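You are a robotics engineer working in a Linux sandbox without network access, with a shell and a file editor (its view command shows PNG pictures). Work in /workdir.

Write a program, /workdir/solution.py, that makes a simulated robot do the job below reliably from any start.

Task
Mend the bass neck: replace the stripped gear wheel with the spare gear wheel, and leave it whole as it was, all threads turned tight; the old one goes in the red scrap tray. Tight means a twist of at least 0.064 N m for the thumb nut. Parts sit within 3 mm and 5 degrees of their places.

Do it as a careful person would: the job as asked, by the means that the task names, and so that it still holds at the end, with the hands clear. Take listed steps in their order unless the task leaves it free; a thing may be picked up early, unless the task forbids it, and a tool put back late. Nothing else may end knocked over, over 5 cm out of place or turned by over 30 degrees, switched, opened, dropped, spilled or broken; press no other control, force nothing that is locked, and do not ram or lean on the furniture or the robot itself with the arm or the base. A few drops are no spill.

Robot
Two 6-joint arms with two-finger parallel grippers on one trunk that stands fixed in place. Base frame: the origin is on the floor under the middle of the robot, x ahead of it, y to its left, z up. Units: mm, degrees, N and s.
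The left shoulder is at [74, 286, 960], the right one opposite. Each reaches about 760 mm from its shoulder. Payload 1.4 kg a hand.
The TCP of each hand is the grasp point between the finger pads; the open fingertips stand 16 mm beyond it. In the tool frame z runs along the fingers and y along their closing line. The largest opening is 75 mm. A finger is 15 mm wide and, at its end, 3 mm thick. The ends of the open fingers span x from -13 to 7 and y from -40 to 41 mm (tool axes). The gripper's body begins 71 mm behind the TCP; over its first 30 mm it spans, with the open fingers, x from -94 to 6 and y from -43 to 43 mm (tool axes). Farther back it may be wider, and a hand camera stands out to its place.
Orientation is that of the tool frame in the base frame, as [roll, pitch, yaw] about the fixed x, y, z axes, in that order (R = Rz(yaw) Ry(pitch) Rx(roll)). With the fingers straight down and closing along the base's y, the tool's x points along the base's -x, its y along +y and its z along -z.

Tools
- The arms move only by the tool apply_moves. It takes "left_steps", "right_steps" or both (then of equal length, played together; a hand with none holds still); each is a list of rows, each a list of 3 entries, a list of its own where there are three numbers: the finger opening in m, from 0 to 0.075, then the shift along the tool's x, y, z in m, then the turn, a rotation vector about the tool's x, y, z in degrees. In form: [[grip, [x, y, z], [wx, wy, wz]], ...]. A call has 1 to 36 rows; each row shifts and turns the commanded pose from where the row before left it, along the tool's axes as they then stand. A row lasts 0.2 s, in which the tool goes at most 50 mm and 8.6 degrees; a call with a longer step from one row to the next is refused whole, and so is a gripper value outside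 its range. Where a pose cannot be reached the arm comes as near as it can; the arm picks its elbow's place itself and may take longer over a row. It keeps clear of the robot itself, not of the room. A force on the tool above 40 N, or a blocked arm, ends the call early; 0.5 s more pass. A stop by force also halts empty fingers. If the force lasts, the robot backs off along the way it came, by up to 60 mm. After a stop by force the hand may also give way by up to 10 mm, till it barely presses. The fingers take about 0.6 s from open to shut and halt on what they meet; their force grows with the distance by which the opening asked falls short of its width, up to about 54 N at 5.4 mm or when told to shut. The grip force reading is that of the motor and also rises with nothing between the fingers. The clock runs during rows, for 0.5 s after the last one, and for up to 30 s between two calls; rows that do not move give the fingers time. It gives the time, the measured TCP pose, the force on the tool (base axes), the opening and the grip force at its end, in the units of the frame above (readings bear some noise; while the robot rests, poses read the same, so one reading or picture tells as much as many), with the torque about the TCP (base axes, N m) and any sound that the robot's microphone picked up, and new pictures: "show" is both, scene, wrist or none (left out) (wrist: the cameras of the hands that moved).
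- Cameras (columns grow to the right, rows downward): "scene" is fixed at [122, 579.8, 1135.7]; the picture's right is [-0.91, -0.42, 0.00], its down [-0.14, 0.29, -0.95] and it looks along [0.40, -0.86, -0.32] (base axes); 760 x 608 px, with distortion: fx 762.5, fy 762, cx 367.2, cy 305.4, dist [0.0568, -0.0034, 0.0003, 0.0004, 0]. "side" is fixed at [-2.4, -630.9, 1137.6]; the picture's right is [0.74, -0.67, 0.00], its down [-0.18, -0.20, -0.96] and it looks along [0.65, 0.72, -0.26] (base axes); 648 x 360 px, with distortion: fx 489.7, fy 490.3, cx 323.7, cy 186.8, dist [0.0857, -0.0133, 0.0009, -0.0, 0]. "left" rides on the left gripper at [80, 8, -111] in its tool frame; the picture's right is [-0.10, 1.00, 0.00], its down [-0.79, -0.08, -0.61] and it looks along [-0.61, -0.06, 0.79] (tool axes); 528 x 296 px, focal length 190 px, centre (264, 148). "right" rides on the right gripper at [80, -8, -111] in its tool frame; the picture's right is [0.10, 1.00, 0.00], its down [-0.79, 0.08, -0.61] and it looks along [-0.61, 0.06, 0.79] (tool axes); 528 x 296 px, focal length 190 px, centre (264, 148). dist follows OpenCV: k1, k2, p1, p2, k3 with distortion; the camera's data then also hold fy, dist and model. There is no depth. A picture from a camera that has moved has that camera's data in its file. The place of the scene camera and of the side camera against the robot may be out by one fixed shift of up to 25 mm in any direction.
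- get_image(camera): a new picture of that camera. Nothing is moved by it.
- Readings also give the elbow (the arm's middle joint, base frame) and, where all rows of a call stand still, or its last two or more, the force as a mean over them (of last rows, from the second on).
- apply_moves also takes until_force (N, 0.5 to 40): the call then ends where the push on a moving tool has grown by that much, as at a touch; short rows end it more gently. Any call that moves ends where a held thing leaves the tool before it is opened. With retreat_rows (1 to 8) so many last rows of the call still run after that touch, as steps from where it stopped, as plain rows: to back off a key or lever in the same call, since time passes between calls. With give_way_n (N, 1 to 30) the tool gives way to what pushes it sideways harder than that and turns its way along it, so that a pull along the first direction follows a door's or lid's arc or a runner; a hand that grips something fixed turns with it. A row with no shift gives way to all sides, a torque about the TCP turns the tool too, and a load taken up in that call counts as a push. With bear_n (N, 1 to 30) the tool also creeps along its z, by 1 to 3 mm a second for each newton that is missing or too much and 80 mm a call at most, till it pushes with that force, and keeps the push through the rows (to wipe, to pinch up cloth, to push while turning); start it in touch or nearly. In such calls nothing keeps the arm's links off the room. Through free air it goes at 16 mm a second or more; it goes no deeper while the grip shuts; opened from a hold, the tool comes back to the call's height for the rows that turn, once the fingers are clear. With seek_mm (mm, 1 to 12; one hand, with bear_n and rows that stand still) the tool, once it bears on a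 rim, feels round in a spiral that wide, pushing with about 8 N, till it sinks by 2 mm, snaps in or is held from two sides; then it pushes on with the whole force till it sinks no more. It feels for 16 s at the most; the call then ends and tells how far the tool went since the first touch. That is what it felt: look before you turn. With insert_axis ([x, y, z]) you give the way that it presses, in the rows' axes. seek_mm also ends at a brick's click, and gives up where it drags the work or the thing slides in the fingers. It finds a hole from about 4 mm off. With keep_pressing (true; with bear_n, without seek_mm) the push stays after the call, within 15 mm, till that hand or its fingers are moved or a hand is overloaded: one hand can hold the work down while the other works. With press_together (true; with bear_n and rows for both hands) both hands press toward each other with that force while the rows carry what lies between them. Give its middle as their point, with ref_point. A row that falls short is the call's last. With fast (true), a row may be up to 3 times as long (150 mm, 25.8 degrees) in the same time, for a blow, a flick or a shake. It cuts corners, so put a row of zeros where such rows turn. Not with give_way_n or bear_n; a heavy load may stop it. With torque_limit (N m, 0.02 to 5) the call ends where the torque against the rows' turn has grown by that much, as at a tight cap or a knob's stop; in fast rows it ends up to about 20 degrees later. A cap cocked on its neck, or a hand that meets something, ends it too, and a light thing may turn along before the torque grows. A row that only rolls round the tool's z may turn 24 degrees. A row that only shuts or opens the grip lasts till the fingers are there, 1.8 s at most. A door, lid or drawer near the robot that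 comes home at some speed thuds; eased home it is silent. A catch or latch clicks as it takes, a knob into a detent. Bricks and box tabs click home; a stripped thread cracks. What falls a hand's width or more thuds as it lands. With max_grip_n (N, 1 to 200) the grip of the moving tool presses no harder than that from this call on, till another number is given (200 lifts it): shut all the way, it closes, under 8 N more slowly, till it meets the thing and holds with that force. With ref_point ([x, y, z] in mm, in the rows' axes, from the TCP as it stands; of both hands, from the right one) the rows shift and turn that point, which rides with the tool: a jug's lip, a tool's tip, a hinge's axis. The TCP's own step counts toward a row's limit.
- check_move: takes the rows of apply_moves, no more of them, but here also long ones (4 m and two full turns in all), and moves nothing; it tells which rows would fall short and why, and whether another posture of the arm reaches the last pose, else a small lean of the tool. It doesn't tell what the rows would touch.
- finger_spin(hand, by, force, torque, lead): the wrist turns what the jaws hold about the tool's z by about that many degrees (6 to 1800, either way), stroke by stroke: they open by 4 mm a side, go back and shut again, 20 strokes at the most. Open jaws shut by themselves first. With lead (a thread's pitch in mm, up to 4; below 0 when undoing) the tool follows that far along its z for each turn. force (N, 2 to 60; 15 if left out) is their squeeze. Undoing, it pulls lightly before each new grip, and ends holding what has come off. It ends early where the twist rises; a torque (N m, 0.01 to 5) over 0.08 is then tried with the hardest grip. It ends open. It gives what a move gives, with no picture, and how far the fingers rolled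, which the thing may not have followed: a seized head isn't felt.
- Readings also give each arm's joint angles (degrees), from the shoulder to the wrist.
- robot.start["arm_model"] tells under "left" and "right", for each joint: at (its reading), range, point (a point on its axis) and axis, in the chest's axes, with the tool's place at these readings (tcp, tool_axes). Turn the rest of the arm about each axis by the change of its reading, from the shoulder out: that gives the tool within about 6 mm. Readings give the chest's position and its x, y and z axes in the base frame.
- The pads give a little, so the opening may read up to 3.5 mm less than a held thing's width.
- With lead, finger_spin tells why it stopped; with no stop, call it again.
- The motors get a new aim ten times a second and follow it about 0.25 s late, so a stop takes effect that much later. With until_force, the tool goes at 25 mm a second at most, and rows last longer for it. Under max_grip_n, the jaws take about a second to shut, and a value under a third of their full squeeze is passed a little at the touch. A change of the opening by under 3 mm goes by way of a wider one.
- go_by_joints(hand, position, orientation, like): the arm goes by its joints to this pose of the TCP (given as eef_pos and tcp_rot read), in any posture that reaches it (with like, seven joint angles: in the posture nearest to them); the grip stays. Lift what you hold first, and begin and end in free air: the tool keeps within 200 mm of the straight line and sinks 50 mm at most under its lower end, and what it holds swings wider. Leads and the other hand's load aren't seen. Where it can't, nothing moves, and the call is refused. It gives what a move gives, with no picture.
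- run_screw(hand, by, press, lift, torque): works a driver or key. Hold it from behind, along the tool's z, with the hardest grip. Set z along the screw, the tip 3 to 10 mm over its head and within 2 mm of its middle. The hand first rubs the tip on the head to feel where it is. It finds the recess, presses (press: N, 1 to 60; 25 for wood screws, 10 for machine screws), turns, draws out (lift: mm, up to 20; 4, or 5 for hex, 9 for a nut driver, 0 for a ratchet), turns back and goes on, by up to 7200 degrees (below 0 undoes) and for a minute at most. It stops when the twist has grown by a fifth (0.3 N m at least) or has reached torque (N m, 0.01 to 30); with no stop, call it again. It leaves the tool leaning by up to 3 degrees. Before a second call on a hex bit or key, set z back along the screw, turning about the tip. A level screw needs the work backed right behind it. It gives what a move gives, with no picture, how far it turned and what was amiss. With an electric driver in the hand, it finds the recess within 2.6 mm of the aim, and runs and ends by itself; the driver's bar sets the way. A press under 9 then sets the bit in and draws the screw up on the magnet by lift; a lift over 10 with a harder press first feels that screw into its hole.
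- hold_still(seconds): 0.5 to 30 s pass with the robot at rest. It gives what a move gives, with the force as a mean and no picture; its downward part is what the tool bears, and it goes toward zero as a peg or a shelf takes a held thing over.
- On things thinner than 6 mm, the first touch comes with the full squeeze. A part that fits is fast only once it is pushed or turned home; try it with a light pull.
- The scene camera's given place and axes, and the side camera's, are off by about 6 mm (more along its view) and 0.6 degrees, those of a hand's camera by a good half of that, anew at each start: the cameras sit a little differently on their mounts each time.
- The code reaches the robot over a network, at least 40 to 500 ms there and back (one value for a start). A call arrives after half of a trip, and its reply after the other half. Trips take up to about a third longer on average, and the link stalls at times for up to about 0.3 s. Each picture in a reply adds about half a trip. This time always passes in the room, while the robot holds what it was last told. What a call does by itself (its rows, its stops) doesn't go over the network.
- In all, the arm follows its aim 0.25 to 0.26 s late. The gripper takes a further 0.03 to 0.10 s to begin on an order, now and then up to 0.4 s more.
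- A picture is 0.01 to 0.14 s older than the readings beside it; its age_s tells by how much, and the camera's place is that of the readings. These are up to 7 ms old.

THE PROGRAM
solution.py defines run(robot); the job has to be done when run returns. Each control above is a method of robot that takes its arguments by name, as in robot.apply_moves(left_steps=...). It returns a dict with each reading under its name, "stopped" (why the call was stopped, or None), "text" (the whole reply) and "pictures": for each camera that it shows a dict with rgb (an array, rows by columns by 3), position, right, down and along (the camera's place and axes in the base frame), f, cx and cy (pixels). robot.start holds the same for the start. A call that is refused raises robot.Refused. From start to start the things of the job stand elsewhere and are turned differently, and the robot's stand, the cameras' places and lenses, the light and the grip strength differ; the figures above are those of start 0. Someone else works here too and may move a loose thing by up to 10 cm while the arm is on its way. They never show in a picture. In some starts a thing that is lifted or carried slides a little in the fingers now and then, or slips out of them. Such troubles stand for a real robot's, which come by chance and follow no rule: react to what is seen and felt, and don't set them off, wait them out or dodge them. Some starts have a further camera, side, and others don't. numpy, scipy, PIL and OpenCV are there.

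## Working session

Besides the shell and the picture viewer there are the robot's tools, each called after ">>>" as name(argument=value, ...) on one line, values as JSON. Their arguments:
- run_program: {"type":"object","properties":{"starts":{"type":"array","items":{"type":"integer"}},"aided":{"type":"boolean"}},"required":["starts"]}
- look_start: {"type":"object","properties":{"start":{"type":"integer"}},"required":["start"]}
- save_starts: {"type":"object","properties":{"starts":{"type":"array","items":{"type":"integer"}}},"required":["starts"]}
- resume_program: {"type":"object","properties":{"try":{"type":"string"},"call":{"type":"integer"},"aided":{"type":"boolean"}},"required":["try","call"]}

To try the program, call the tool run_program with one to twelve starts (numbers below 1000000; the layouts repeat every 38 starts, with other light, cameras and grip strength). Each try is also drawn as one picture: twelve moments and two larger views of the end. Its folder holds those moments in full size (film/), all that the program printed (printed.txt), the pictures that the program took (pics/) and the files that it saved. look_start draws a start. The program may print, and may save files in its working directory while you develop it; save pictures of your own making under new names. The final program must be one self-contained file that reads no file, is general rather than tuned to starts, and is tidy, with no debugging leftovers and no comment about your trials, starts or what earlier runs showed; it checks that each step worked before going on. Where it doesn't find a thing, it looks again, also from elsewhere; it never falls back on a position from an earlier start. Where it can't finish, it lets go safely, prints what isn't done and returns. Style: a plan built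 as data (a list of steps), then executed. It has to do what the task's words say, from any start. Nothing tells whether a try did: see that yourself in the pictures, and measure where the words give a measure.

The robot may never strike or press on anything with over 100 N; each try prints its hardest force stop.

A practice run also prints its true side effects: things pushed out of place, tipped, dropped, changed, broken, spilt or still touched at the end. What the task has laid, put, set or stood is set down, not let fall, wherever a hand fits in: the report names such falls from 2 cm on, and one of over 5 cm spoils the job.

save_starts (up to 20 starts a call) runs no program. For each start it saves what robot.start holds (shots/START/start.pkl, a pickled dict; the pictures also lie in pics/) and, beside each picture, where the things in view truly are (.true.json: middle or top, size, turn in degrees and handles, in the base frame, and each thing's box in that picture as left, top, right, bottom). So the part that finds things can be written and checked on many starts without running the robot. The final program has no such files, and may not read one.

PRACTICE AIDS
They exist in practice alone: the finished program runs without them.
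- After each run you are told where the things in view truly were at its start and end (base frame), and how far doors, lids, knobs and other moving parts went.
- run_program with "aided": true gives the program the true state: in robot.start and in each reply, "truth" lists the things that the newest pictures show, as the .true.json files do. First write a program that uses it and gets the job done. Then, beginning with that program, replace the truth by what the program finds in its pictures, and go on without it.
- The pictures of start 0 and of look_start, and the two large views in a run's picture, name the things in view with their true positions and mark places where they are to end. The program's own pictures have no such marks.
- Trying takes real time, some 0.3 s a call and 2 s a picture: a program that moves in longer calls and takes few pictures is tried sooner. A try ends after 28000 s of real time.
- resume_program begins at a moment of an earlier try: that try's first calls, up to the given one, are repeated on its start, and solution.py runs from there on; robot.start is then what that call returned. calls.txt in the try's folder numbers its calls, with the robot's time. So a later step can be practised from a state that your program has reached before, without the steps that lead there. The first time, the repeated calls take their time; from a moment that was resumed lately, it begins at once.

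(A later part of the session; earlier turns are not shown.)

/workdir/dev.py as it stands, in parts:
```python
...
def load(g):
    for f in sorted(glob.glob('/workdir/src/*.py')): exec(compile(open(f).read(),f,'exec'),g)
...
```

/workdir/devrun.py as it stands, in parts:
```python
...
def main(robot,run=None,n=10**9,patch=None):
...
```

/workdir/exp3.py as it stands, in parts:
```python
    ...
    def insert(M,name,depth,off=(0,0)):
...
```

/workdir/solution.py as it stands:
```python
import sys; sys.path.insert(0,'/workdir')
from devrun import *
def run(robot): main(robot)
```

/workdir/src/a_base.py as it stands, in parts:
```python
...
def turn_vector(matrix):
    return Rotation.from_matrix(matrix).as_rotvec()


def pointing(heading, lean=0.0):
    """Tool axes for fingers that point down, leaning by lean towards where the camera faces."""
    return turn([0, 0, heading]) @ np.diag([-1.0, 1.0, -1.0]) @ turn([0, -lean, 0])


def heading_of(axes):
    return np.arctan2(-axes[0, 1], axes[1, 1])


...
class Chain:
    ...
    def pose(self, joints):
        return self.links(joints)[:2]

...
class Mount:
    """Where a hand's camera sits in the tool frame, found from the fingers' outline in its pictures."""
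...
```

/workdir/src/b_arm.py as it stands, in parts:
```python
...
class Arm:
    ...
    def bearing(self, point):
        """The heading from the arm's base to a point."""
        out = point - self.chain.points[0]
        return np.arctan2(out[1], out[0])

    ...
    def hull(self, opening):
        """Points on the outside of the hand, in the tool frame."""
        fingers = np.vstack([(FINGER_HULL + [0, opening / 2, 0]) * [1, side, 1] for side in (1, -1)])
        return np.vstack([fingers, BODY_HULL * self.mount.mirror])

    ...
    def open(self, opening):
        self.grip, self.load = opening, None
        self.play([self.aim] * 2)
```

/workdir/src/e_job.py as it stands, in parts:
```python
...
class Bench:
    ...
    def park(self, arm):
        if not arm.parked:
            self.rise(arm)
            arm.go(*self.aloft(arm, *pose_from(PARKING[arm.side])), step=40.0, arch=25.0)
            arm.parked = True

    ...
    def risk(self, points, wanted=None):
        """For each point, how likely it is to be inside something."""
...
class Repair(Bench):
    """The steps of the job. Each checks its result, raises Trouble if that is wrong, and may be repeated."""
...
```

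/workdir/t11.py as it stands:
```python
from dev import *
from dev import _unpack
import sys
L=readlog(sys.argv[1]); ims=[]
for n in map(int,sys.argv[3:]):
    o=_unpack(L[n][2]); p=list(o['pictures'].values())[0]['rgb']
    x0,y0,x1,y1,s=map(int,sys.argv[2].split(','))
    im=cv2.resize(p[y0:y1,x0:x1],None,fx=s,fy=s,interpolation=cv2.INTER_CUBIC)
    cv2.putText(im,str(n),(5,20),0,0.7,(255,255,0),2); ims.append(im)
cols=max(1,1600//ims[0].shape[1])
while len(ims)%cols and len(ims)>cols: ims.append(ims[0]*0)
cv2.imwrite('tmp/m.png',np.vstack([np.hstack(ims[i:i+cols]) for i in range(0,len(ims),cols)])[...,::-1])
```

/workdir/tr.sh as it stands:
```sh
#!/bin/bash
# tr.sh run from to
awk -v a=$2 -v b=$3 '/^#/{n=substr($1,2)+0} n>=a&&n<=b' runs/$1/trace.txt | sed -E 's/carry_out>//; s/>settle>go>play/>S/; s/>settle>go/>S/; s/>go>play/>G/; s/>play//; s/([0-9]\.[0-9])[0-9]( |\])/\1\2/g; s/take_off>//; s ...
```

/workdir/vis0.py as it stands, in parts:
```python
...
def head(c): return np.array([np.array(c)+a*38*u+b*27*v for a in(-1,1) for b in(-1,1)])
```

View /workdir/tmp/m.png

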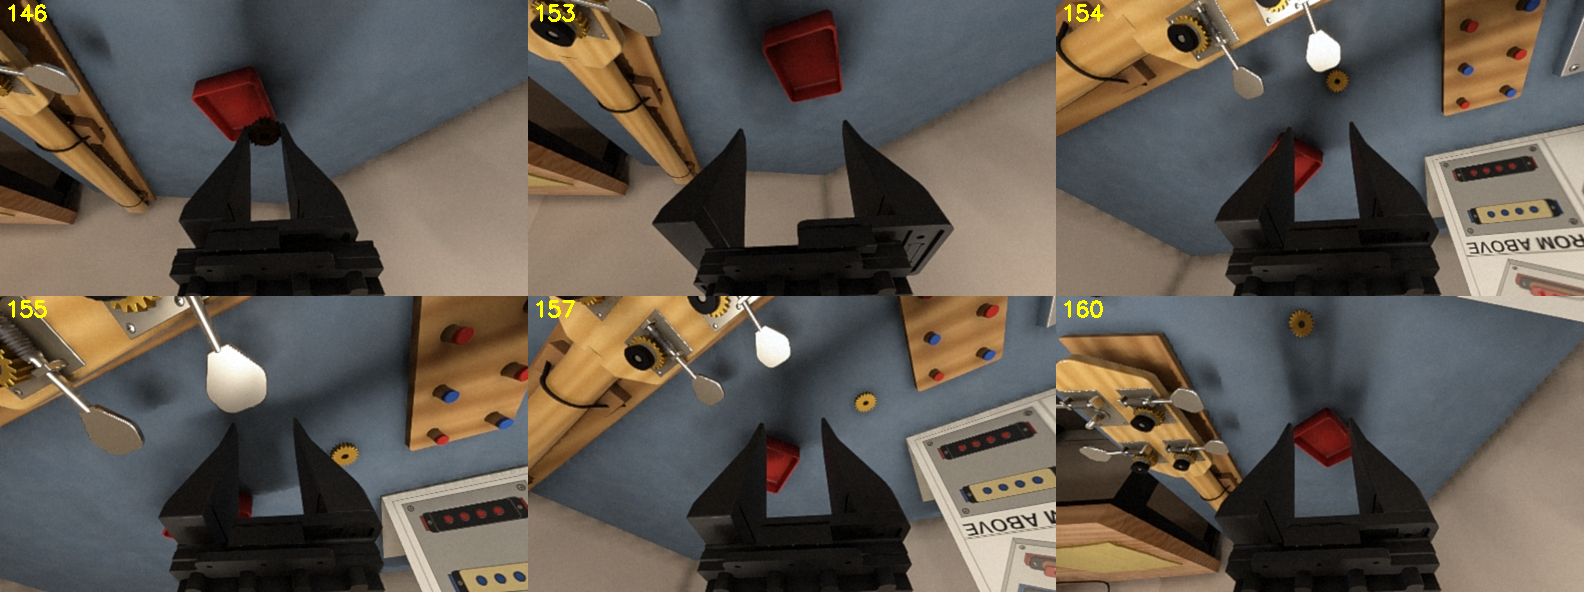

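```bash
cd /workdir; cat > exp7.py <<'EOF'
import sys; sys.path.insert(0,'/workdir')
from dev import *
def run(robot):
    G={}; load(G); globals().update({k:v for k,v in G.items() if k[0]!='_' and k!='run'})
    j=Repair(robot)
    for a in (j.right,j.left): j.park(a)
    out=[]
    def rows(arm,poses):
        p,R=arm.chain.pose(arm.aim); rr=[]
        for q,M in poses:
            rr.append([0.043,(R.T@(q-p)/1000).tolist(),np.degrees(turn_vector(R.T@M)).tolist()]); p,R=q,M
        return rr
    first=2
    for arm in (j.right,j.left):
      for lean in (0,20):
        for roll in (-100,-50,0,50,100):
            line='%s l%d r%d: '%(arm.side[0],lean,roll)
            for y in (-100,0,60,120):
                y=y if arm is j.right else -y
                xs=np.arange(330,140,-10.); 
                h=arm.bearing(np.array([240,y,0]))+roll*DEG; M=pointing(h,lean*DEG)
                poses=[(np.array([330,y,860.]),M)]+[(np.array([x,y,748.]),M) for x in xs]
                r=robot.check_move(**{arm.side+'_steps':rows(arm,poses)})
                if first: print({k:v for k,v in r.items() if not k.startswith(('left','right'))}); first-=1
                out.append((arm.side,lean,roll,y,r['text']))
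    pickle.dump(out,open('probe.pkl','wb'))
EOF
cp exp7.py solution.py
```

```text
(no output)
```

>>> run_program(starts=[101], aided=true)

```text
start 101: the program ran to its end; ended at 10 s after 82 calls; force stops 0; side effects: none; picture: runs/024_start101/film.png
truly, at the start (base frame, mm): brass gear wheel middle [458.0, -114.0, 805.0], turned 135.0 degrees; nylon thrust washer middle [458.0, -114.0, 812.0], turned 135.0 degrees; brass gear wheel middle [496.0, -76.0, 805.0], turned 135.0 degrees; nylon thrust washer middle [496.0, -76.0, 812.0], turned 135.0 degrees; spare gear wheel middle [222.0, 32.0, 744.0], turned -109.0 degrees; nylon thrust washer middle [404.0, -61.0, 812.0], turned 135.0 degrees; brass gear wheel middle [443.0, -23.0, 805.0], turned 135.0 degrees; nylon thrust washer middle [443.0, -23.0, 812.0], turned 135.0 degrees; thumb nut middle [458.0, -114.0, 818.0], turned 135.0 degrees; thumb nut middle [496.0, -76.0, 818.0], turned 135.0 degrees; thumb nut middle [404.0, -61.0, 818.0], turned 135.0 degrees; thumb nut middle [443.0, -23.0, 818.0], turned 135.0 degrees; stripped gear wheel middle [404.0, -61.0, 805.0], turned 135.0 degrees; red scrap tray top [540.0, 88.0, 744.0], turned -50.0 degrees; red pole magnet middle [339.0, 144.0, 752.0], turned -45.0 degrees; blue pole magnet middle [371.0, 113.0, 752.0], turned -45.0 degrees
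truly, at the end (base frame, mm): brass gear wheel middle [458.0, -114.0, 805.0], turned 135.0 degrees; nylon thrust washer middle [458.0, -114.0, 812.0], turned 135.0 degrees; brass gear wheel middle [496.0, -76.0, 805.0], turned 135.0 degrees; nylon thrust washer middle [496.0, -76.0, 812.0], turned 135.0 degrees; spare gear wheel middle [222.0, 32.0, 744.0], turned -109.0 degrees; nylon thrust washer middle [404.0, -61.0, 812.0], turned 135.0 degrees; brass gear wheel middle [443.0, -23.0, 805.0], turned 135.0 degrees; nylon thrust washer middle [443.0, -23.0, 812.0], turned 135.0 degrees; thumb nut middle [458.0, -114.0, 818.0], turned 135.0 degrees; thumb nut middle [496.0, -76.0, 818.0], turned 135.0 degrees; thumb nut middle [404.0, -61.0, 818.0], turned 135.0 degrees; thumb nut middle [443.0, -23.0, 818.0], turned 135.0 degrees; stripped gear wheel middle [404.0, -61.0, 805.0], turned 135.0 degrees; red scrap tray top [540.0, 88.0, 744.0], turned -50.0 degrees; red pickup coil middle [223.0, 378.0, 748.0], turned 45.0 degrees; cream pickup cover middle [216.0, 194.0, 748.0], turned -45.0 degrees
, 'text': "right hand would fall short: row 12, 13, 14, 15, 16, 17, 18, 19, 20 (row 12: the arm would meet the robot's body; short by 13.0 mm and 0.0 degrees; no clear posture reaches the last pose from here)", 'truth': [{'name': 'brass gear wheel', 'centre': [458.0, -114.0, 805.0], 'size': [26.0, 26.0, 8.0], 'yaw': 135.0, 'tilt': 0, 'foot_top_z': [801.0, 809.0]}, {'name': 'nylon thrust washer', 'centre': [458.0, -114.0, 812.0], 'size': [16.0, 16.0, 5.0], 'yaw': 135.0, 'tilt': 0, 'foot_top_z': [809.0, 814.0]}, {'name': 'brass gear wheel', 'centre': [496.0, -76.0, 805.0], 'size': [26.0, 26.0, 8.0], 'yaw': 135.0, 'tilt': 0, 'foot_top_z': [801.0, 809.0]}, {'name': 'nylon thrust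 washer', 'centre': [496.0, -76.0, 812.0], 'size': [16.0, 16.0, 5.0], 'yaw': 135.0, 'tilt': 0, 'foot_top_z': [809.0, 814.0]}, {'name': 'spare gear wheel', 'centre': [222.0, 32.0, 744.0], 'size': [26.0, 26.0, 8.0], 'yaw': -109.0, 'tilt': 0, 'foot_top_z': [740.0, 748.0]}, {'name': 'nylon thrust washer', 'centre': [404.0, -61.0, 812.0], 'size': [16.0, 16.0, 5.0], 'yaw': 135.0, 'tilt': 0, 'foot_top_z': [809.0, 814.0]}, {'name': 'brass gear wheel', 'centre': [443.0, -23.0, 805.0], 'size': [26.0, 26.0, 8.0], 'yaw': 135.0, 'tilt': 0, 'foot_top_z': [801.0, 809.0]}, {'name': 'nylon thrust washer', 'centre': [443.0, -23.0, 812.0], 'size': [16.0, 16.0, 5.0], 'yaw': 135.0, 'tilt': 0, 'foot_top_z': [809.0, 814.0]}, {'name': 'thumb nut', 'centre': [458.0, -114.0, 818.0], 'size': [18.0, 18.0, 8.0], 'yaw': 135.0, 'tilt': 0, 'foot_top_z': [814.0, 822.0]}, {'name': 'thumb nut', 'centre': [496.0, -76.0, 818.0], 'size': [18.0, 18.0, 8.0], 'yaw': 135.0, 'tilt': 0, 'foot_top_z': [814.0, 822.0]}, {'name': 'thumb nut', 'centre': [404.0, -61.0, 818.0], 'size': [18.0, 18.0, 8.0], 'yaw': 135.0, 'tilt': 0, 'foot_top_z': [814.0, 822.0]}, {'name': 'thumb nut', 'centre': [443.0, -23.0, 818.0], 'size': [18.0, 18.0, 8.0], 'yaw': 135.0, 'tilt': 0, 'foot_top_z': [814.0, 822.0]}, {'name': 'stripped gear wheel', 'centre': [404.0, -61.0, 805.0], 'size': [26.0, 26.0, 8.0], 'yaw': 135.0, 'tilt': 0, 'foot_top_z': [801.0, 809.0]}, {'name': 'red scrap tray', 'top': [540.0, 88.0, 744.0], 'size': [100.0, 70.0], 'yaw': -50.0}, {'name': 'red pickup coil', 'centre': [223.0, 378.0, 748.0], 'size': [114.0, 27.0, 16.0], 'yaw': 45.0, 'tilt': 0, 'foot_top_z': [740.0, 755.0]}, {'name': 'cream pickup cover', 'centre': [216.0, 194.0, 748.0], 'size': [94.0, 26.0, 16.0], 'yaw': -45.0, 'tilt': 0, 'foot_top_z': [740.0, 756.0]}],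 'pictures': {}}
```

```bash
cd /workdir; python3 - <<'EOF'
import pickle,re,numpy as np
O=pickle.load(open('runs/024_start101/probe.pkl','rb')); xs=np.arange(330,140,-10)
for i in range(0,len(O),4):
    s='%s l%d r%4d:'%(O[i][0][0],O[i][1],O[i][2])
    for side,l,r,y,t in O[i:i+4]:
        m=re.search(r'short: row ([\d, ]+)',t)
        if not m: s+='  y%4d ok      '%y; continue
        rows=[int(x) for x in m.group(1).replace(' ','').strip(',').split(',')]
        s+='  y%4d x%3d %-4s'%(y,xs[rows[0]-2] if rows[0]>1 else 999,'body' if 'body' in t else t.split(': ')[2][:12])
    print(s)
print(O[-1][-1])
EOF
```

```text
r l0 r-100:  y-100 x230 body  y   0 x230 body  y  60 x240 body  y 120 x240 body
r l0 r -50:  y-100 x250 body  y   0 x250 body  y  60 x240 body  y 120 x999 joint 4 at i
r l0 r   0:  y-100 x220 body  y   0 x210 body  y  60 x220 body  y 120 x999 joint 4 at i
r l0 r  50:  y-100 x230 body  y   0 x250 body  y  60 x250 body  y 120 x999 joint 4 at i
r l0 r 100:  y-100 x270 body  y   0 x270 body  y  60 x260 body  y 120 x260 body
r l20 r-100:  y-100 x260 body  y   0 x270 body  y  60 x280 body  y 120 x280 body
r l20 r -50:  y-100 x290 body  y   0 x290 body  y  60 x290 body  y 120 x290 body
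r l20 r   0:  y-100 x250 body  y   0 x230 body  y  60 x220 body  y 120 x220 body
r l20 r  50:  y-100 x230 body  y   0 x240 body  y  60 x240 body  y 120 x240 body
r l20 r 100:  y-100 x250 body  y   0 x240 body  y  60 x240 body  y 120 x999 joint 4 at i
l l0 r-100:  y 100 x270 body  y   0 x270 body  y -60 x260 body  y-120 x999 the arm woul
l l0 r -50:  y 100 x230 body  y   0 x250 body  y -60 x250 body  y-120 x999 the arm woul
l l0 r   0:  y 100 x220 body  y   0 x210 body  y -60 x220 body  y-120 x999 joint 4 at i
l l0 r  50:  y 100 x250 body  y   0 x250 body  y -60 x240 body  y-120 x999 joint 4 at i
l l0 r 100:  y 100 x230 body  y   0 x230 body  y -60 x240 body  y-120 x240 body
l l20 r-100:  y 100 x250 body  y   0 x240 body  y -60 x240 body  y-120 x999 joint 4 at i
l l20 r -50:  y 100 x230 body  y   0 x240 body  y -60 x240 body  y-120 x240 body
l l20 r   0:  y 100 x250 body  y   0 x230 body  y -60 x220 body  y-120 x220 body
l l20 r  50:  y 100 x290 body  y   0 x290 body  y -60 x290 body  y-120 x290 body
l l20 r 100:  y 100 x260 body  y   0 x270 body  y -60 x280 body  y-120 x280 body
left hand would fall short: row 7, 8, 9, 10, 11, 12, 13, 14, 15, 16, 17, 18, 19, 20 (row 7: the arm would meet the robot's body; short by 10.0 mm and 0.0 degrees; no clear posture reaches the last pose from here)
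```

```bash
cd /workdir; python3 - <<'EOF'
from dev import *
import re
G={}; load(G); globals().update({k:v for k,v in G.items() if k[0]!='_'})
class R: pass
r=R(); r.start=pickle.load(open('shots/25/start.pkl','rb')); Mount.learn=lambda *a:None
j=Repair(r)
O=pickle.load(open('runs/024_start101/probe.pkl','rb')); xs=np.arange(330,140,-10)
for side,l,ro,y,t in O[:40]:
    if "row 1:" in t or 'body' not in t: continue
    a=getattr(j,side); row=int(re.search(r'\(row (\d+)',t).group(1)); sh=float(re.search(r'short by ([\d.]+)',t).group(1))
    h=a.bearing(np.array([240,y,0]))+ro*DEG; M=pointing(h,l*DEG); p=np.array([xs[row-2],y,748.]); H=p+a.hull(43)@M.T; k=H[:,0].argmin()
    print(l,ro,y,'h%d'%(h/DEG),'x',p[0],'short',sh,'minx %.0f'%H[k,0],a.hull(43)[k])
EOF
```

```text
0 -100 -100 h-51 x 230.0 short 4.0 minx 153 [101.00 -19.00 -122.00]
0 -100 0 h-40 x 230.0 short 13.0 minx 141 [101.00 -19.00 -122.00]
0 -100 60 h-36 x 240.0 short 7.0 minx 148 [101.00 -19.00 -122.00]
0 -100 120 h-33 x 240.0 short 9.0 minx 145 [101.00 -19.00 -122.00]
0 -50 -100 h-1 x 250.0 short 6.0 minx 148 [101.00 -19.00 -122.00]
0 -50 0 h9 x 250.0 short 5.0 minx 150 [101.00 3.00 -122.00]
0 -50 60 h13 x 240.0 short 13.0 minx 141 [101.00 3.00 -122.00]
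0 0 -100 h48 x 220.0 short 5.0 minx 150 [101.00 3.00 -122.00]
0 0 0 h59 x 210.0 short 11.0 minx 155 [101.00 3.00 -122.00]
0 0 60 h63 x 220.0 short 4.0 minx 172 [101.00 3.00 -122.00]
0 50 -100 h98 x 230.0 short 9.0 minx 169 [-94.00 48.00 -71.00]
0 50 0 h109 x 250.0 short 4.0 minx 174 [-94.00 48.00 -71.00]
0 50 60 h113 x 250.0 short 9.0 minx 169 [-94.00 48.00 -71.00]
0 100 -100 h148 x 270.0 short 6.0 minx 165 [-94.00 48.00 -71.00]
0 100 0 h159 x 270.0 short 4.0 minx 165 [-94.00 48.00 -71.00]
0 100 60 h163 x 260.0 short 12.0 minx 156 [-94.00 48.00 -71.00]
0 100 120 h166 x 260.0 short 9.0 minx 158 [-94.00 48.00 -71.00]
20 -100 -100 h-51 x 260.0 short 5.0 minx 161 [101.00 -19.00 -122.00]
20 -100 0 h-40 x 270.0 short 11.0 minx 154 [101.00 -19.00 -122.00]
20 -100 60 h-36 x 280.0 short 6.0 minx 159 [101.00 -19.00 -122.00]
20 -100 120 h-33 x 280.0 short 9.0 minx 155 [101.00 -19.00 -122.00]
20 -50 -100 h-1 x 290.0 short 13.0 minx 153 [101.00 -19.00 -122.00]
20 -50 0 h9 x 290.0 short 12.0 minx 155 [101.00 3.00 -122.00]
20 -50 60 h13 x 290.0 short 9.0 minx 156 [101.00 3.00 -122.00]
20 -50 120 h16 x 290.0 short 7.0 minx 158 [101.00 3.00 -122.00]
20 0 -100 h48 x 250.0 short 6.0 minx 156 [101.00 3.00 -122.00]
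20 0 0 h59 x 230.0 short 5.0 minx 157 [101.00 3.00 -122.00]
20 0 60 h63 x 220.0 short 11.0 minx 156 [101.00 3.00 -122.00]
20 0 120 h66 x 220.0 short 13.0 minx 163 [101.00 3.00 -122.00]
20 50 -100 h98 x 230.0 short 7.0 minx 174 [-94.00 48.00 -71.00]
20 50 0 h109 x 240.0 short 7.0 minx 174 [-94.00 48.00 -71.00]
20 50 60 h113 x 240.0 short 9.0 minx 170 [-94.00 48.00 -71.00]
20 50 120 h116 x 240.0 short 10.0 minx 168 [-94.00 48.00 -71.00]
20 100 -100 h148 x 250.0 short 5.0 minx 170 [-94.00 48.00 -71.00]
20 100 0 h159 x 240.0 short 11.0 minx 163 [-92.00 29.50 -44.00]
20 100 60 h163 x 240.0 short 7.0 minx 163 [-92.00 29.50 -44.00]
```

```bash
cd /workdir; python3 t18.py 023_start78 023_start95 | cut -c1-100; ./tr.sh 023_start78 130 160 150
```

```text
023_start78
  #108 lay_aside>travel>settle: thumb nut [300 -33 848] tilt 1
  #113 : thumb nut [301 -34 744] tilt 0
  #120 lay_aside>travel>settle: hrust washer [348  33 842] tilt 1
  #125 : hrust washer [349  31 742] tilt 0
  #132 lay_aside>travel>settle: d gear wheel [274  16 845] tilt 0
  #137 : d gear wheel [274  17 744] tilt 0
  #140 take>pick>settle: d gear wheel [217  44 744] tilt 0
023_start95
  #109 lay_aside>travel>settle: thumb nut [332  16 847] tilt 1
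  #114 : thumb nut [330  17 744] tilt 0
  #121 lay_aside>travel>settle: hrust washer [298 -30 847] tilt 0
  #126 : hrust washer [298 -30 742] tilt 0
  #133 lay_aside>travel>settle: d gear wheel [272  23 846] tilt 0
  #138 : d gear wheel [271  22 744] tilt 0
  #141 take>pick>settle: d gear wheel [206  65 744] tilt 0
#130 t456 r lift_off>go tip [0.3 -0.0 10.6] h-47 l0 op 24.3 F [0.2 -0.6 -1.2] Tz 0.0 
#131 t459 r lay_aside>travel>rise>go tip [0.8 0.1 26.7] h-47 l0 op 24.3 F [1.0 0.8 -1.0] Tz -0.0 
#132 t466 r lay_aside>travel>S tip [-127.3 84.8 22.7] h41 l0 op 24.3 F [0.2 -0.1 -0.4] Tz 0.0 
#133 t470 r lay_aside>lower>S tip [-126.3 85.5 -62.9] h41 l0 op 24.3 F [-0.4 -0.6 0.1] Tz -0.0 
#134 t472 r lay_aside>lower>go tip [-126.2 85.3 -80.2] h41 l1 op 24.3 F [-0.8 -0.4 2.8] Tz -0.0 
#135 t473 r lay_aside>lower>open tip [-126.7 85.5 -80.2] h41 l1 op 41.4 F [0.1 0.4 0.2] Tz 0.0 
#136 t476 r lay_aside>lower>rise>go tip [-127.5 84.8 24.1] h41 l0 op 41.4 F [0.2 -0.7 -0.4] Tz 0.0 
== done: take off the stripped gear wheel
#138 t484 r scrap>take>pick>travel>park>go tip [-159.3 -215.6 170.0] h-0 l5 op 41.4 F [1.8 0.1 1.1] Tz -0.0 
#139 t490 l scrap>take>pick>travel>S tip [-126.9 86.2 23.2] h-58 l0 op 42.9 F [1.5 -1.4 -0.8] Tz -0.0 
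#140 t494 l scrap>take>pick>S tip [-127.5 79.5 -56.5] h-57 l0 op 42.9 F [1.1 -1.4 0.1] Tz 0.0 
#141 t498 l scrap>take>pick>travel>rise>go tip [-127.9 81.1 25.4] h-57 l0 op 42.9 F [-0.1 -0.3 -0.3] Tz 0.0 
#142 t501 l scrap>take>pick>travel>S tip [-127.2 80.6 24.9] h-58 l0 op 42.9 F [0.0 -0.6 0.3] Tz 0.0 
#143 t506 l scrap>take>pick>travel>S tip [-184.5 111.6 25.0] h-13 l0 op 42.9 F [-0.3 -1.3 0.0] Tz -0.0 
#144 t511 l scrap>take>pick>S tip [-182.8 112.0 -58.8] h-13 l0 op 42.9 F [0.8 -1.4 -0.3] Tz -0.0 
#145 t514 l scrap>take>pick>travel>rise>go tip [-184.0 112.9 25.8] h-13 l0 op 42.9 F [0.1 0.2 -1.7] Tz 0.0 
#146 t518 l scrap>take>pick>travel>S tip [-184.1 111.7 23.7] h-23 l0 op 42.9 F [-0.2 0.4 -0.8] Tz 0.0 
#147 t522 l scrap>take>pick>S tip [-182.7 109.6 -55.3] h-23 l0 op 42.9 F [0.6 0.2 0.5] Tz 0.0 
#148 t525 l scrap>take>pick>travel>rise>go tip [-184.6 113.0 24.7] h-23 l0 op 42.9 F [0.0 -0.5 -0.1] Tz -0.0 
#149 t529 l scrap>take>pick>travel>S tip [-184.4 111.3 24.3] h-13 l0 op 42.9 F [0.1 0.1 0.2] Tz 0.0 
#150 t533 l scrap>take>pick>S tip [-185.0 113.1 -57.7] h-13 l0 op 42.9 F [1.2 -0.1 -0.3] Tz -0.0 
#151 t536 l scrap>take>pick>travel>rise>go tip [-185.2 114.7 25.3] h-13 l1 op 42.9 F [1.3 -1.1 -1.7] Tz -0.0 
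#152 t540 l scrap>take>pick>travel>S tip [-183.9 112.3 23.2] h-13 l0 op 42.9 F [-0.5 -0.2 -0.9] Tz -0.0 
#153 t544 l scrap>take>pick>S tip [-184.7 111.2 -55.4] h-13 l0 op 42.9 F [-0.7 -0.4 -0.3] Tz -0.0 
#154 t547 l scrap>take>pick>travel>rise>go tip [-186.0 112.9 26.4] h-13 l0 op 42.9 F [-0.3 1.1 -0.7] Tz 0.0 
#155 t551 l scrap>take>pick>travel>S tip [-184.2 111.2 23.7] h-13 l0 op 42.9 F [-0.1 -1.7 -0.3] Tz 0.0 
#156 t555 l scrap>take>pick>S tip [-184.3 112.5 -57.9] h-13 l0 op 42.9 F [-0.7 0.7 0.1] Tz -0.0 
== trying to lay the stripped gear wheel in the red tray: the stripped gear wheel could not be picked up
#157 t558 l recover>rise>go tip [-183.6 112.1 27.2] h-13 l0 op 42.9 F [0.0 -0.3 -1.5] Tz -0.0 
#159 t565 l scrap>in_tray>locate_tray>views_of>close_views>travel>S tip [190.6 158.3 51.0] h-21 l30 op 75.0 F [0.0 0.7 -0.3] Tz 0.0 
#160 t575 l scrap>take>pick>travel>S tip [-183.3 110.8 24.9] h-3 l0 op 42.9 F [-0.7 0.4 -0.3] Tz 0.0 
```

```bash
cd /workdir; python3 t11.py 023_start78 0,0,528,296,1 139 140 143 144 147 211; cp tmp/m.png tmp/m1.png;  ./tr.sh 023_start95 138 156 150 | cut -c1-120; ./tr.sh 023_start108 150 175 130; python3 t18.py 023_start108 | cut -c1-100
```

```text
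#139 t476 r scrap>take>pick>travel>park>go tip [-167.2 -227.9 163.7] h0 l5 op 41.6 F [0.8 0.0 0.7] Tz 0.0 
#140 t482 l scrap>take>pick>travel>S tip [-133.5 80.0 24.4] h-57 l10 op 43.0 F [-1.2 1.7 0.2] Tz -0.0 
#141 t486 l scrap>take>pick>S tip [-134.7 77.7 -55.7] h-57 l10 op 43.0 F [-0.4 -0.5 -0.4] Tz 0.0 
#142 t489 l scrap>take>pick>travel>rise>go tip [-136.3 79.2 27.1] h-57 l10 op 43.0 F [0.4 0.3 -1.3] Tz -0.0 
#143 t493 l scrap>take>pick>travel>S tip [-135.2 77.1 24.4] h-47 l10 op 43.0 F [-0.1 0.0 -0.5] Tz 0.0 
#144 t497 l scrap>take>pick>locate>views_of>close_views>travel>S tip [-123.2 63.5 49.8] h-52 l0 op 75.0 F [-0.3 0.9 0.0]
#145 t504 l scrap>take>pick>locate>views_of>close_views>travel>S tip [-110.3 46.6 51.1] h18 l0 op 75.0 F [0.0 -1.0 0.8] 
#146 t509 l scrap>take>pick>travel>S tip [-202.2 117.6 21.7] h7 l10 op 43.0 F [-0.3 -2.6 1.2] Tz 0.0 
#147 t514 l scrap>take>pick>locate>views_of>close_views>travel>S tip [-192.1 97.9 50.2] h-59 l0 op 75.0 F [-0.7 -0.2 -0.
#148 t520 l scrap>take>pick>travel>S tip [-201.3 120.9 24.7] h-3 l10 op 43.0 F [1.9 -5.4 0.5] Tz 0.0 
#149 t526 l scrap>take>pick>locate>views_of>close_views>travel>S tip [-192.1 102.6 50.3] h-58 l0 op 75.0 F [-1.1 0.1 -0.
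#150 t531 l scrap>take>pick>travel>S tip [-202.4 120.8 25.1] h-3 l10 op 43.0 F [0.0 0.5 -0.3] Tz -0.0 
#151 t537 l scrap>take>pick>locate>views_of>close_views>travel>S tip [-192.2 105.3 47.9] h-58 l0 op 75.0 F [0.0 -0.1 0.6
#152 t542 l scrap>take>pick>travel>S tip [-201.7 120.0 26.0] h-3 l10 op 43.0 F [0.3 0.4 0.0] Tz 0.0 
#153 t548 l scrap>take>pick>locate>views_of>close_views>travel>S tip [-190.5 104.0 50.4] h-58 l0 op 75.0 F [-0.8 1.2 0.3
#154 t554 l scrap>take>pick>travel>S tip [-202.2 121.6 22.7] h-3 l10 op 43.0 F [-0.2 0.3 -0.1] Tz -0.0 
#155 t559 l scrap>take>pick>locate>views_of>close_views>travel>S tip [-190.7 104.6 50.6] h-58 l0 op 75.0 F [-1.4 1.0 -0.
== trying to lay the stripped gear wheel in the red tray: the stripped gear wheel could not be picked up
#156 t566 l scrap>in_tray>locate_tray>views_of>close_views>travel>S tip [196.6 168.5 54.5] h-19 l31 op 75.0 F [-8.4 3.5 
#150 t572 l take>pick>S tip [103.3 187.7 -55.3] h-19 l10 op 43.0 F [-5.8 3.2 0.7] Tz 0.0 
#151 t577 l take>pick>travel>rise>go tip [103.4 189.2 26.4] h-19 l14 op 43.0 F [-7.3 3.7 -1.2] Tz 0.0 
#152 t581 l take>pick>travel>S tip [102.3 189.2 26.0] h-18 l14 op 43.0 F [10.9 -4.1 -0.3] Tz -0.0 
#153 t589 l take>pick>travel>park>go tip [-196.5 400.0 156.8] h-0 l5 op 43.0 F [1.4 -0.4 0.0] Tz 0.0 
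#154 t597 r take>pick>travel>S tip [156.6 259.9 29.2] h36 l55 op 43.4 F [1.4 1.5 -0.2] Tz 0.0 
#155 t605 r take>pick>travel>park>go tip [-195.3 -180.5 156.7] h0 l5 op 43.4 F [1.3 0.4 0.3] Tz -0.0 
#156 t612 l take>pick>travel>S tip [168.2 267.1 30.5] h51 l55 op 43.0 F [2.7 -1.9 0.9] Tz -0.0 
#157 t619 l take>pick>locate>views_of>close_views>travel>S tip [117.2 226.4 49.6] h-14 l15 op 74.9 F [-1.2 0.8 -1.5] Tz 0.0 
#158 t626 l take>pick>travel>park>go tip [-196.6 400.7 156.4] h-0 l5 op 74.9 F [0.9 -0.2 0.6] Tz 0.0 
#159 t635 r take>pick>travel>S tip [157.2 259.4 28.8] h36 l55 op 43.4 F [9.8 9.7 -1.3] Tz 0.0 
#160 t644 r take>pick>travel>park>go tip [-195.1 -181.4 160.0] h-0 l6 op 43.4 F [0.0 -0.1 -0.4] Tz -0.0 
#161 t651 l take>pick>travel>S tip [165.9 269.6 26.6] h51 l55 op 43.0 F [0.2 0.6 0.6] Tz 0.0 
#162 t658 l take>pick>locate>views_of>close_views>travel>S tip [119.5 226.9 48.5] h-14 l15 op 74.9 F [2.1 0.5 -0.7] Tz 0.0 
#163 t667 l take>pick>travel>park>go tip [-198.0 399.1 156.9] h0 l6 op 74.9 F [1.5 -1.6 0.3] Tz -0.0 
#164 t675 r take>pick>travel>S tip [156.8 259.2 30.7] h36 l55 op 43.4 F [-1.4 -0.8 0.7] Tz 0.0 
== trying to put on the spare gear wheel: the spare gear wheel could not be picked up
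#165 t684 r take>pick>travel>park>go tip [-195.8 -181.5 158.8] h0 l5 op 43.4 F [2.2 0.2 0.4] Tz -0.0 
#166 t691 l take>pick>travel>S tip [165.0 268.2 29.6] h51 l45 op 43.0 F [-2.1 0.8 -0.1] Tz -0.0 
#167 t698 l take>pick>locate>views_of>close_views>travel>S tip [129.4 273.3 54.9] h-14 l16 op 74.9 F [-2.7 0.0 -0.2] Tz -0.0 
#168 t707 l take>pick>travel>park>go tip [-196.1 399.9 156.1] h0 l5 op 74.9 F [0.4 -1.0 1.9] Tz 0.0 
#169 t715 r take>pick>travel>S tip [155.7 259.7 34.0] h36 l55 op 43.4 F [-2.9 -3.2 -0.2] Tz -0.0 
#171 t721 r take>pick>locate>views_of>close_views>travel>park>go tip [-195.0 -180.6 154.9] h-0 l5 op 43.4 F [1.7 1.6 -0.2] Tz -0.0
#172 t727 l take>pick>locate>views_of>close_views>travel>S tip [57.2 283.1 46.1] h-15 l0 op 74.9 F [10.2 -3.7 1.5] Tz 0.0 
#173 t737 l take>pick>travel>S tip [155.7 257.5 23.6] h30 l22 op 43.0 F [11.9 -4.2 -0.1] Tz 0.0 
#174 t742 l take>pick>S tip [157.9 256.9 -52.9] h30 l20 op 43.0 F [1.4 -0.7 0.2] Tz 0.0 
#175 t748 l take>pick>tremble tip [156.8 254.8 -80.3] h30 l20 op 43.0 F [8.0 -2.5 -0.4] Tz -0.0 
023_start108
  #97 unscrew>grip_nut>reach: thumb nut [439 -97 824] tilt 0
  #104 lay_aside>travel>settle: thumb nut [335 -68 849] tilt 1
  #109 : thumb nut [336 -69 744] tilt 0
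  #116 lay_aside>travel>settle: hrust washer [367 -17 844] tilt 0
  #121 : hrust washer [367 -19 742] tilt 0
  #128 lay_aside>travel>settle: d gear wheel [312 -18 846] tilt 1
  #133 : d gear wheel [312 -20 744] tilt 0
  #141 locate_tray>views_of>close_views: d gear wheel [515  43 874] tilt 14
  #142 travel>settle>go: d gear wheel [630  40 853] tilt 35
  #147 : d gear wheel [635  43 748] tilt 0
  #150 take>pick>settle: e gear wheel [593 161 744] tilt 0
  #178 take>lay_aside>travel: e gear wheel [296 -25 847] tilt 11
  #184 take>pick>travel: e gear wheel [299 -26 744] tilt 0
  #188 go: e gear wheel [298 -27 782] tilt 1
  #194 slide_on>set_on_stud>tremble: e gear wheel [439 -97 821] tilt 1
  #198 over_stud>travel>settle: e gear wheel [439 -97 805] tilt 0
  #205 go: hrust washer [368 -20 782] tilt 0
  #211 slide_on>set_on_stud>tremble: hrust washer [439 -97 814] tilt 1
  #222 go: thumb nut [335 -70 784] tilt 0
  #227 start_thread>set_on_stud>tremble: thumb nut [439 -97 824] tilt 0
```

View /workdir/tmp/m1.png

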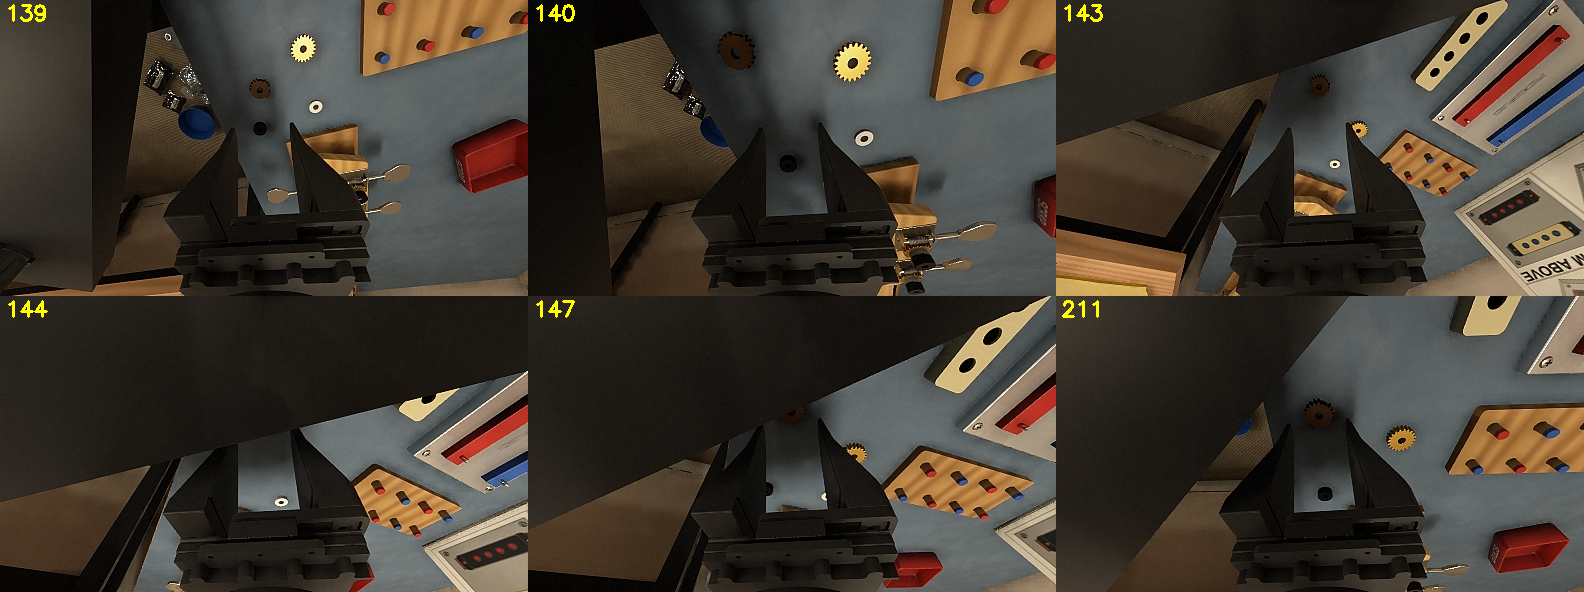

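```bash
cd /workdir; cat > t23.py <<'EOF'
# ways at call n (replay): t23.py RUN n
import sys; from devrun import *
def patch(G,rec,jobs):
    B=G['Bench']; w=B.ways_to; G['print']=lambda *a:None
    def w2(s,arm,point,opening,wanted=None,leans=G['LEANS']):
        r=w(s,arm,point,opening,wanted,leans)
        if rec.n==int(sys.argv[2]):
            print(arm.side,point-s.head.work,leans); best={}
            for x in r: best.setdefault(int(np.arccos(-x.rot[2,2])/G['DEG']+.5),x)
            for l,x in best.items():
                pts=x.place+(arm.hull(opening)@x.rot.T)[:,None]+np.array([(a,b,z) for a,b in((6,0),(-6,0),(0,6),(0,-6)) for z in(2,25,50)])
                print('  l',l,'h%d'%(G['heading_of'](x.rot)/G['DEG']),'cost %.1f risk %.1f'%(x.cost,x.risk),s.risk(pts,wanted).sum(1).round().astype(int).tolist())
        return r
    B.ways_to=w2
main(None,sys.argv[1],int(sys.argv[2]),patch=patch)
EOF
python3 t23.py 023_start108 152 & python3 t23.py 023_start97 146 > tmp/o2.txt; wait; cat tmp/o2.txt; python3 t11.py 023_start108 0,0,528,296,1 149 150 152 154 156 157
```

```text
right [154.00 257.78 -82.00] (0,)
right [154.00 257.78 -82.00] (0, 10, 20, 30, 35, 40, 45, 50, 55)
  l 55 h35 cost 6.6 risk 1.0 [0, 0, 0, 0, 0, 0, 0, 0, 0, 0, 0, 0, 0, 0, 0, 0, 0, 0, 0, 0, 0, 0, 0, 0, 0, 0, 0, 0, 0]
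left [154.00 257.78 -82.00] (0, 10, 20, 30, 35, 40, 45, 50, 55)
  l 55 h40 cost 7.3 risk 0.8 [0, 0, 0, 0, 0, 0, 0, 0, 0, 0, 0, 0, 0, 0, 0, 0, 0, 0, 0, 0, 0, 0, 0, 0, 0, 0, 0, 0, 0]
  l 50 h60 cost 7.9 risk 1.5 [0, 0, 0, 0, 0, 0, 0, 0, 0, 0, 0, 0, 0, 0, 0, 0, 0, 0, 0, 0, 0, 0, 1, 0, 0, 0, 0, 0, 0]
  l 45 h50 cost 8.8 risk 3.2 [0, 0, 0, 0, 0, 0, 0, 0, 0, 1, 0, 0, 0, 0, 0, 0, 0, 0, 0, 1, 0, 0, 1, 1, 0, 0, 0, 0, 0]
  l 40 h50 cost 10.1 risk 5.0 [0, 0, 0, 0, 0, 0, 0, 1, 0, 1, 0, 0, 0, 0, 0, 0, 0, 0, 0, 1, 0, 0, 1, 1, 0, 0, 0, 0, 0]
  l 30 h30 cost 11.1 risk 7.3 [0, 0, 0, 0, 0, 0, 0, 3, 0, 1, 0, 0, 0, 0, 0, 0, 0, 0, 0, 1, 0, 0, 1, 1, 0, 0, 0, 0, 0]
  l 35 h30 cost 11.5 risk 7.2 [0, 0, 0, 0, 0, 0, 0, 3, 0, 1, 0, 0, 0, 0, 0, 0, 0, 0, 0, 1, 0, 0, 1, 1, 0, 0, 0, 0, 0]
  l 20 h30 cost 13.0 risk 10.2 [0, 0, 0, 0, 0, 0, 2, 4, 0, 1, 0, 0, 0, 0, 0, 0, 0, 0, 0, 0, 0, 0, 1, 1, 0, 0, 0, 0, 0]
end of log 153
left [329.69 57.83 -78.00] (0, 10, 20, 30, 35, 40, 45, 50, 55)
right [-56.00 -36.00 -82.00] (0,)
  l 0 h129 cost 9.4 risk 8.0 [0, 0, 0, 0, 0, 0, 2, 2, 0, 0, 0, 0, 0, 1, 0, 0, 1, 0, 0, 0, 2, 0, 0, 0, 0, 0, 0, 0, 0]
left [-56.00 -36.00 -82.00] (0, 10, 20, 30, 35, 40, 45, 50, 55)
  l 30 h-49 cost 10.6 risk 8.0 [1, 0, 1, 0, 0, 0, 2, 0, 0, 0, 0, 0, 0, 0, 0, 0, 2, 0, 0, 0, 2, 0, 0, 0, 0, 0, 0, 0, 0]
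  l 20 h-39 cost 12.0 risk 10.0 [0, 0, 1, 0, 0, 0, 0, 0, 0, 0, 0, 0, 0, 0, 0, 0, 4, 1, 0, 0, 4, 0, 0, 0, 0, 0, 0, 0, 0]
  l 35 h-49 cost 12.5 risk 9.0 [1, 0, 1, 0, 1, 0, 1, 0, 0, 0, 0, 0, 0, 0, 0, 0, 3, 0, 0, 0, 2, 0, 0, 0, 0, 0, 0, 0, 0]
  l 40 h-49 cost 12.6 risk 9.0 [1, 0, 1, 0, 1, 0, 1, 0, 0, 0, 0, 0, 0, 0, 0, 0, 3, 0, 0, 0, 2, 0, 0, 0, 0, 0, 0, 0, 0]
  l 10 h-39 cost 16.0 risk 14.0 [0, 0, 2, 0, 0, 0, 0, 2, 0, 2, 0, 0, 0, 0, 0, 0, 4, 2, 0, 0, 2, 0, 0, 0, 0, 0, 0, 0, 0]
  l 0 h-19 cost 37.1 risk 36.0 [1, 0, 1, 1, 0, 6, 0, 6, 7, 8, 0, 0, 0, 0, 0, 0, 0, 0, 2, 0, 0, 0, 0, 4, 0, 0, 0, 0, 0]
right [-84.00 68.00 -82.00] (0,)
  l 0 h74 cost 0.4 risk 0.1 [0, 0, 0, 0, 0, 0, 0, 0, 0, 0, 0, 0, 0, 0, 0, 0, 0, 0, 0, 0, 0, 0, 0, 0, 0, 0, 0, 0, 0]
left [-84.00 68.00 -82.00] (0, 10, 20, 30, 35, 40, 45, 50, 55)
  l 10 h-153 cost 1.5 risk 0.0 [0, 0, 0, 0, 0, 0, 0, 0, 0, 0, 0, 0, 0, 0, 0, 0, 0, 0, 0, 0, 0, 0, 0, 0, 0, 0, 0, 0, 0]
  l 0 h46 cost 2.5 risk 1.1 [0, 0, 0, 0, 0, 0, 0, 0, 0, 1, 0, 0, 0, 0, 0, 0, 0, 0, 0, 0, 0, 0, 0, 0, 0, 0, 0, 0, 0]
  l 20 h-83 cost 2.6 risk 0.0 [0, 0, 0, 0, 0, 0, 0, 0, 0, 0, 0, 0, 0, 0, 0, 0, 0, 0, 0, 0, 0, 0, 0, 0, 0, 0, 0, 0, 0]
  l 30 h-53 cost 3.0 risk 0.1 [0, 0, 0, 0, 0, 0, 0, 0, 0, 0, 0, 0, 0, 0, 0, 0, 0, 0, 0, 0, 0, 0, 0, 0, 0, 0, 0, 0, 0]
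  l 40 h-53 cost 3.5 risk 0.0 [0, 0, 0, 0, 0, 0, 0, 0, 0, 0, 0, 0, 0, 0, 0, 0, 0, 0, 0, 0, 0, 0, 0, 0, 0, 0, 0, 0, 0]
  l 35 h-63 cost 3.6 risk 0.1 [0, 0, 0, 0, 0, 0, 0, 0, 0, 0, 0, 0, 0, 0, 0, 0, 0, 0, 0, 0, 0, 0, 0, 0, 0, 0, 0, 0, 0]
right [-104.00 72.00 -82.00] (0,)
  l 0 h27 cost -0.1 risk 0.2 [0, 0, 0, 0, 0, 0, 0, 0, 0, 0, 0, 0, 0, 0, 0, 0, 0, 0, 0, 0, 0, 0, 0, 0, 0, 0, 0, 0, 0]
left [-104.00 72.00 -82.00] (0, 10, 20, 30, 35, 40, 45, 50, 55)
  l 10 h-75 cost 0.5 risk 0.0 [0, 0, 0, 0, 0, 0, 0, 0, 0, 0, 0, 0, 0, 0, 0, 0, 0, 0, 0, 0, 0, 0, 0, 0, 0, 0, 0, 0, 0]
  l 0 h34 cost 1.1 risk 0.0 [0, 0, 0, 0, 0, 0, 0, 0, 0, 0, 0, 0, 0, 0, 0, 0, 0, 0, 0, 0, 0, 0, 0, 0, 0, 0, 0, 0, 0]
  l 20 h-65 cost 2.2 risk 0.1 [0, 0, 0, 0, 0, 0, 0, 0, 0, 0, 0, 0, 0, 0, 0, 0, 0, 0, 0, 0, 0, 0, 0, 0, 0, 0, 0, 0, 0]
  l 30 h-65 cost 2.5 risk 0.1 [0, 0, 0, 0, 0, 0, 0, 0, 0, 0, 0, 0, 0, 0, 0, 0, 0, 0, 0, 0, 0, 0, 0, 0, 0, 0, 0, 0, 0]
  l 35 h-105 cost 3.8 risk 0.0 [0, 0, 0, 0, 0, 0, 0, 0, 0, 0, 0, 0, 0, 0, 0, 0, 0, 0, 0, 0, 0, 0, 0, 0, 0, 0, 0, 0, 0]
  l 40 h-75 cost 4.1 risk 0.0 [0, 0, 0, 0, 0, 0, 0, 0, 0, 0, 0, 0, 0, 0, 0, 0, 0, 0, 0, 0, 0, 0, 0, 0, 0, 0, 0, 0, 0]
end of log 147
```

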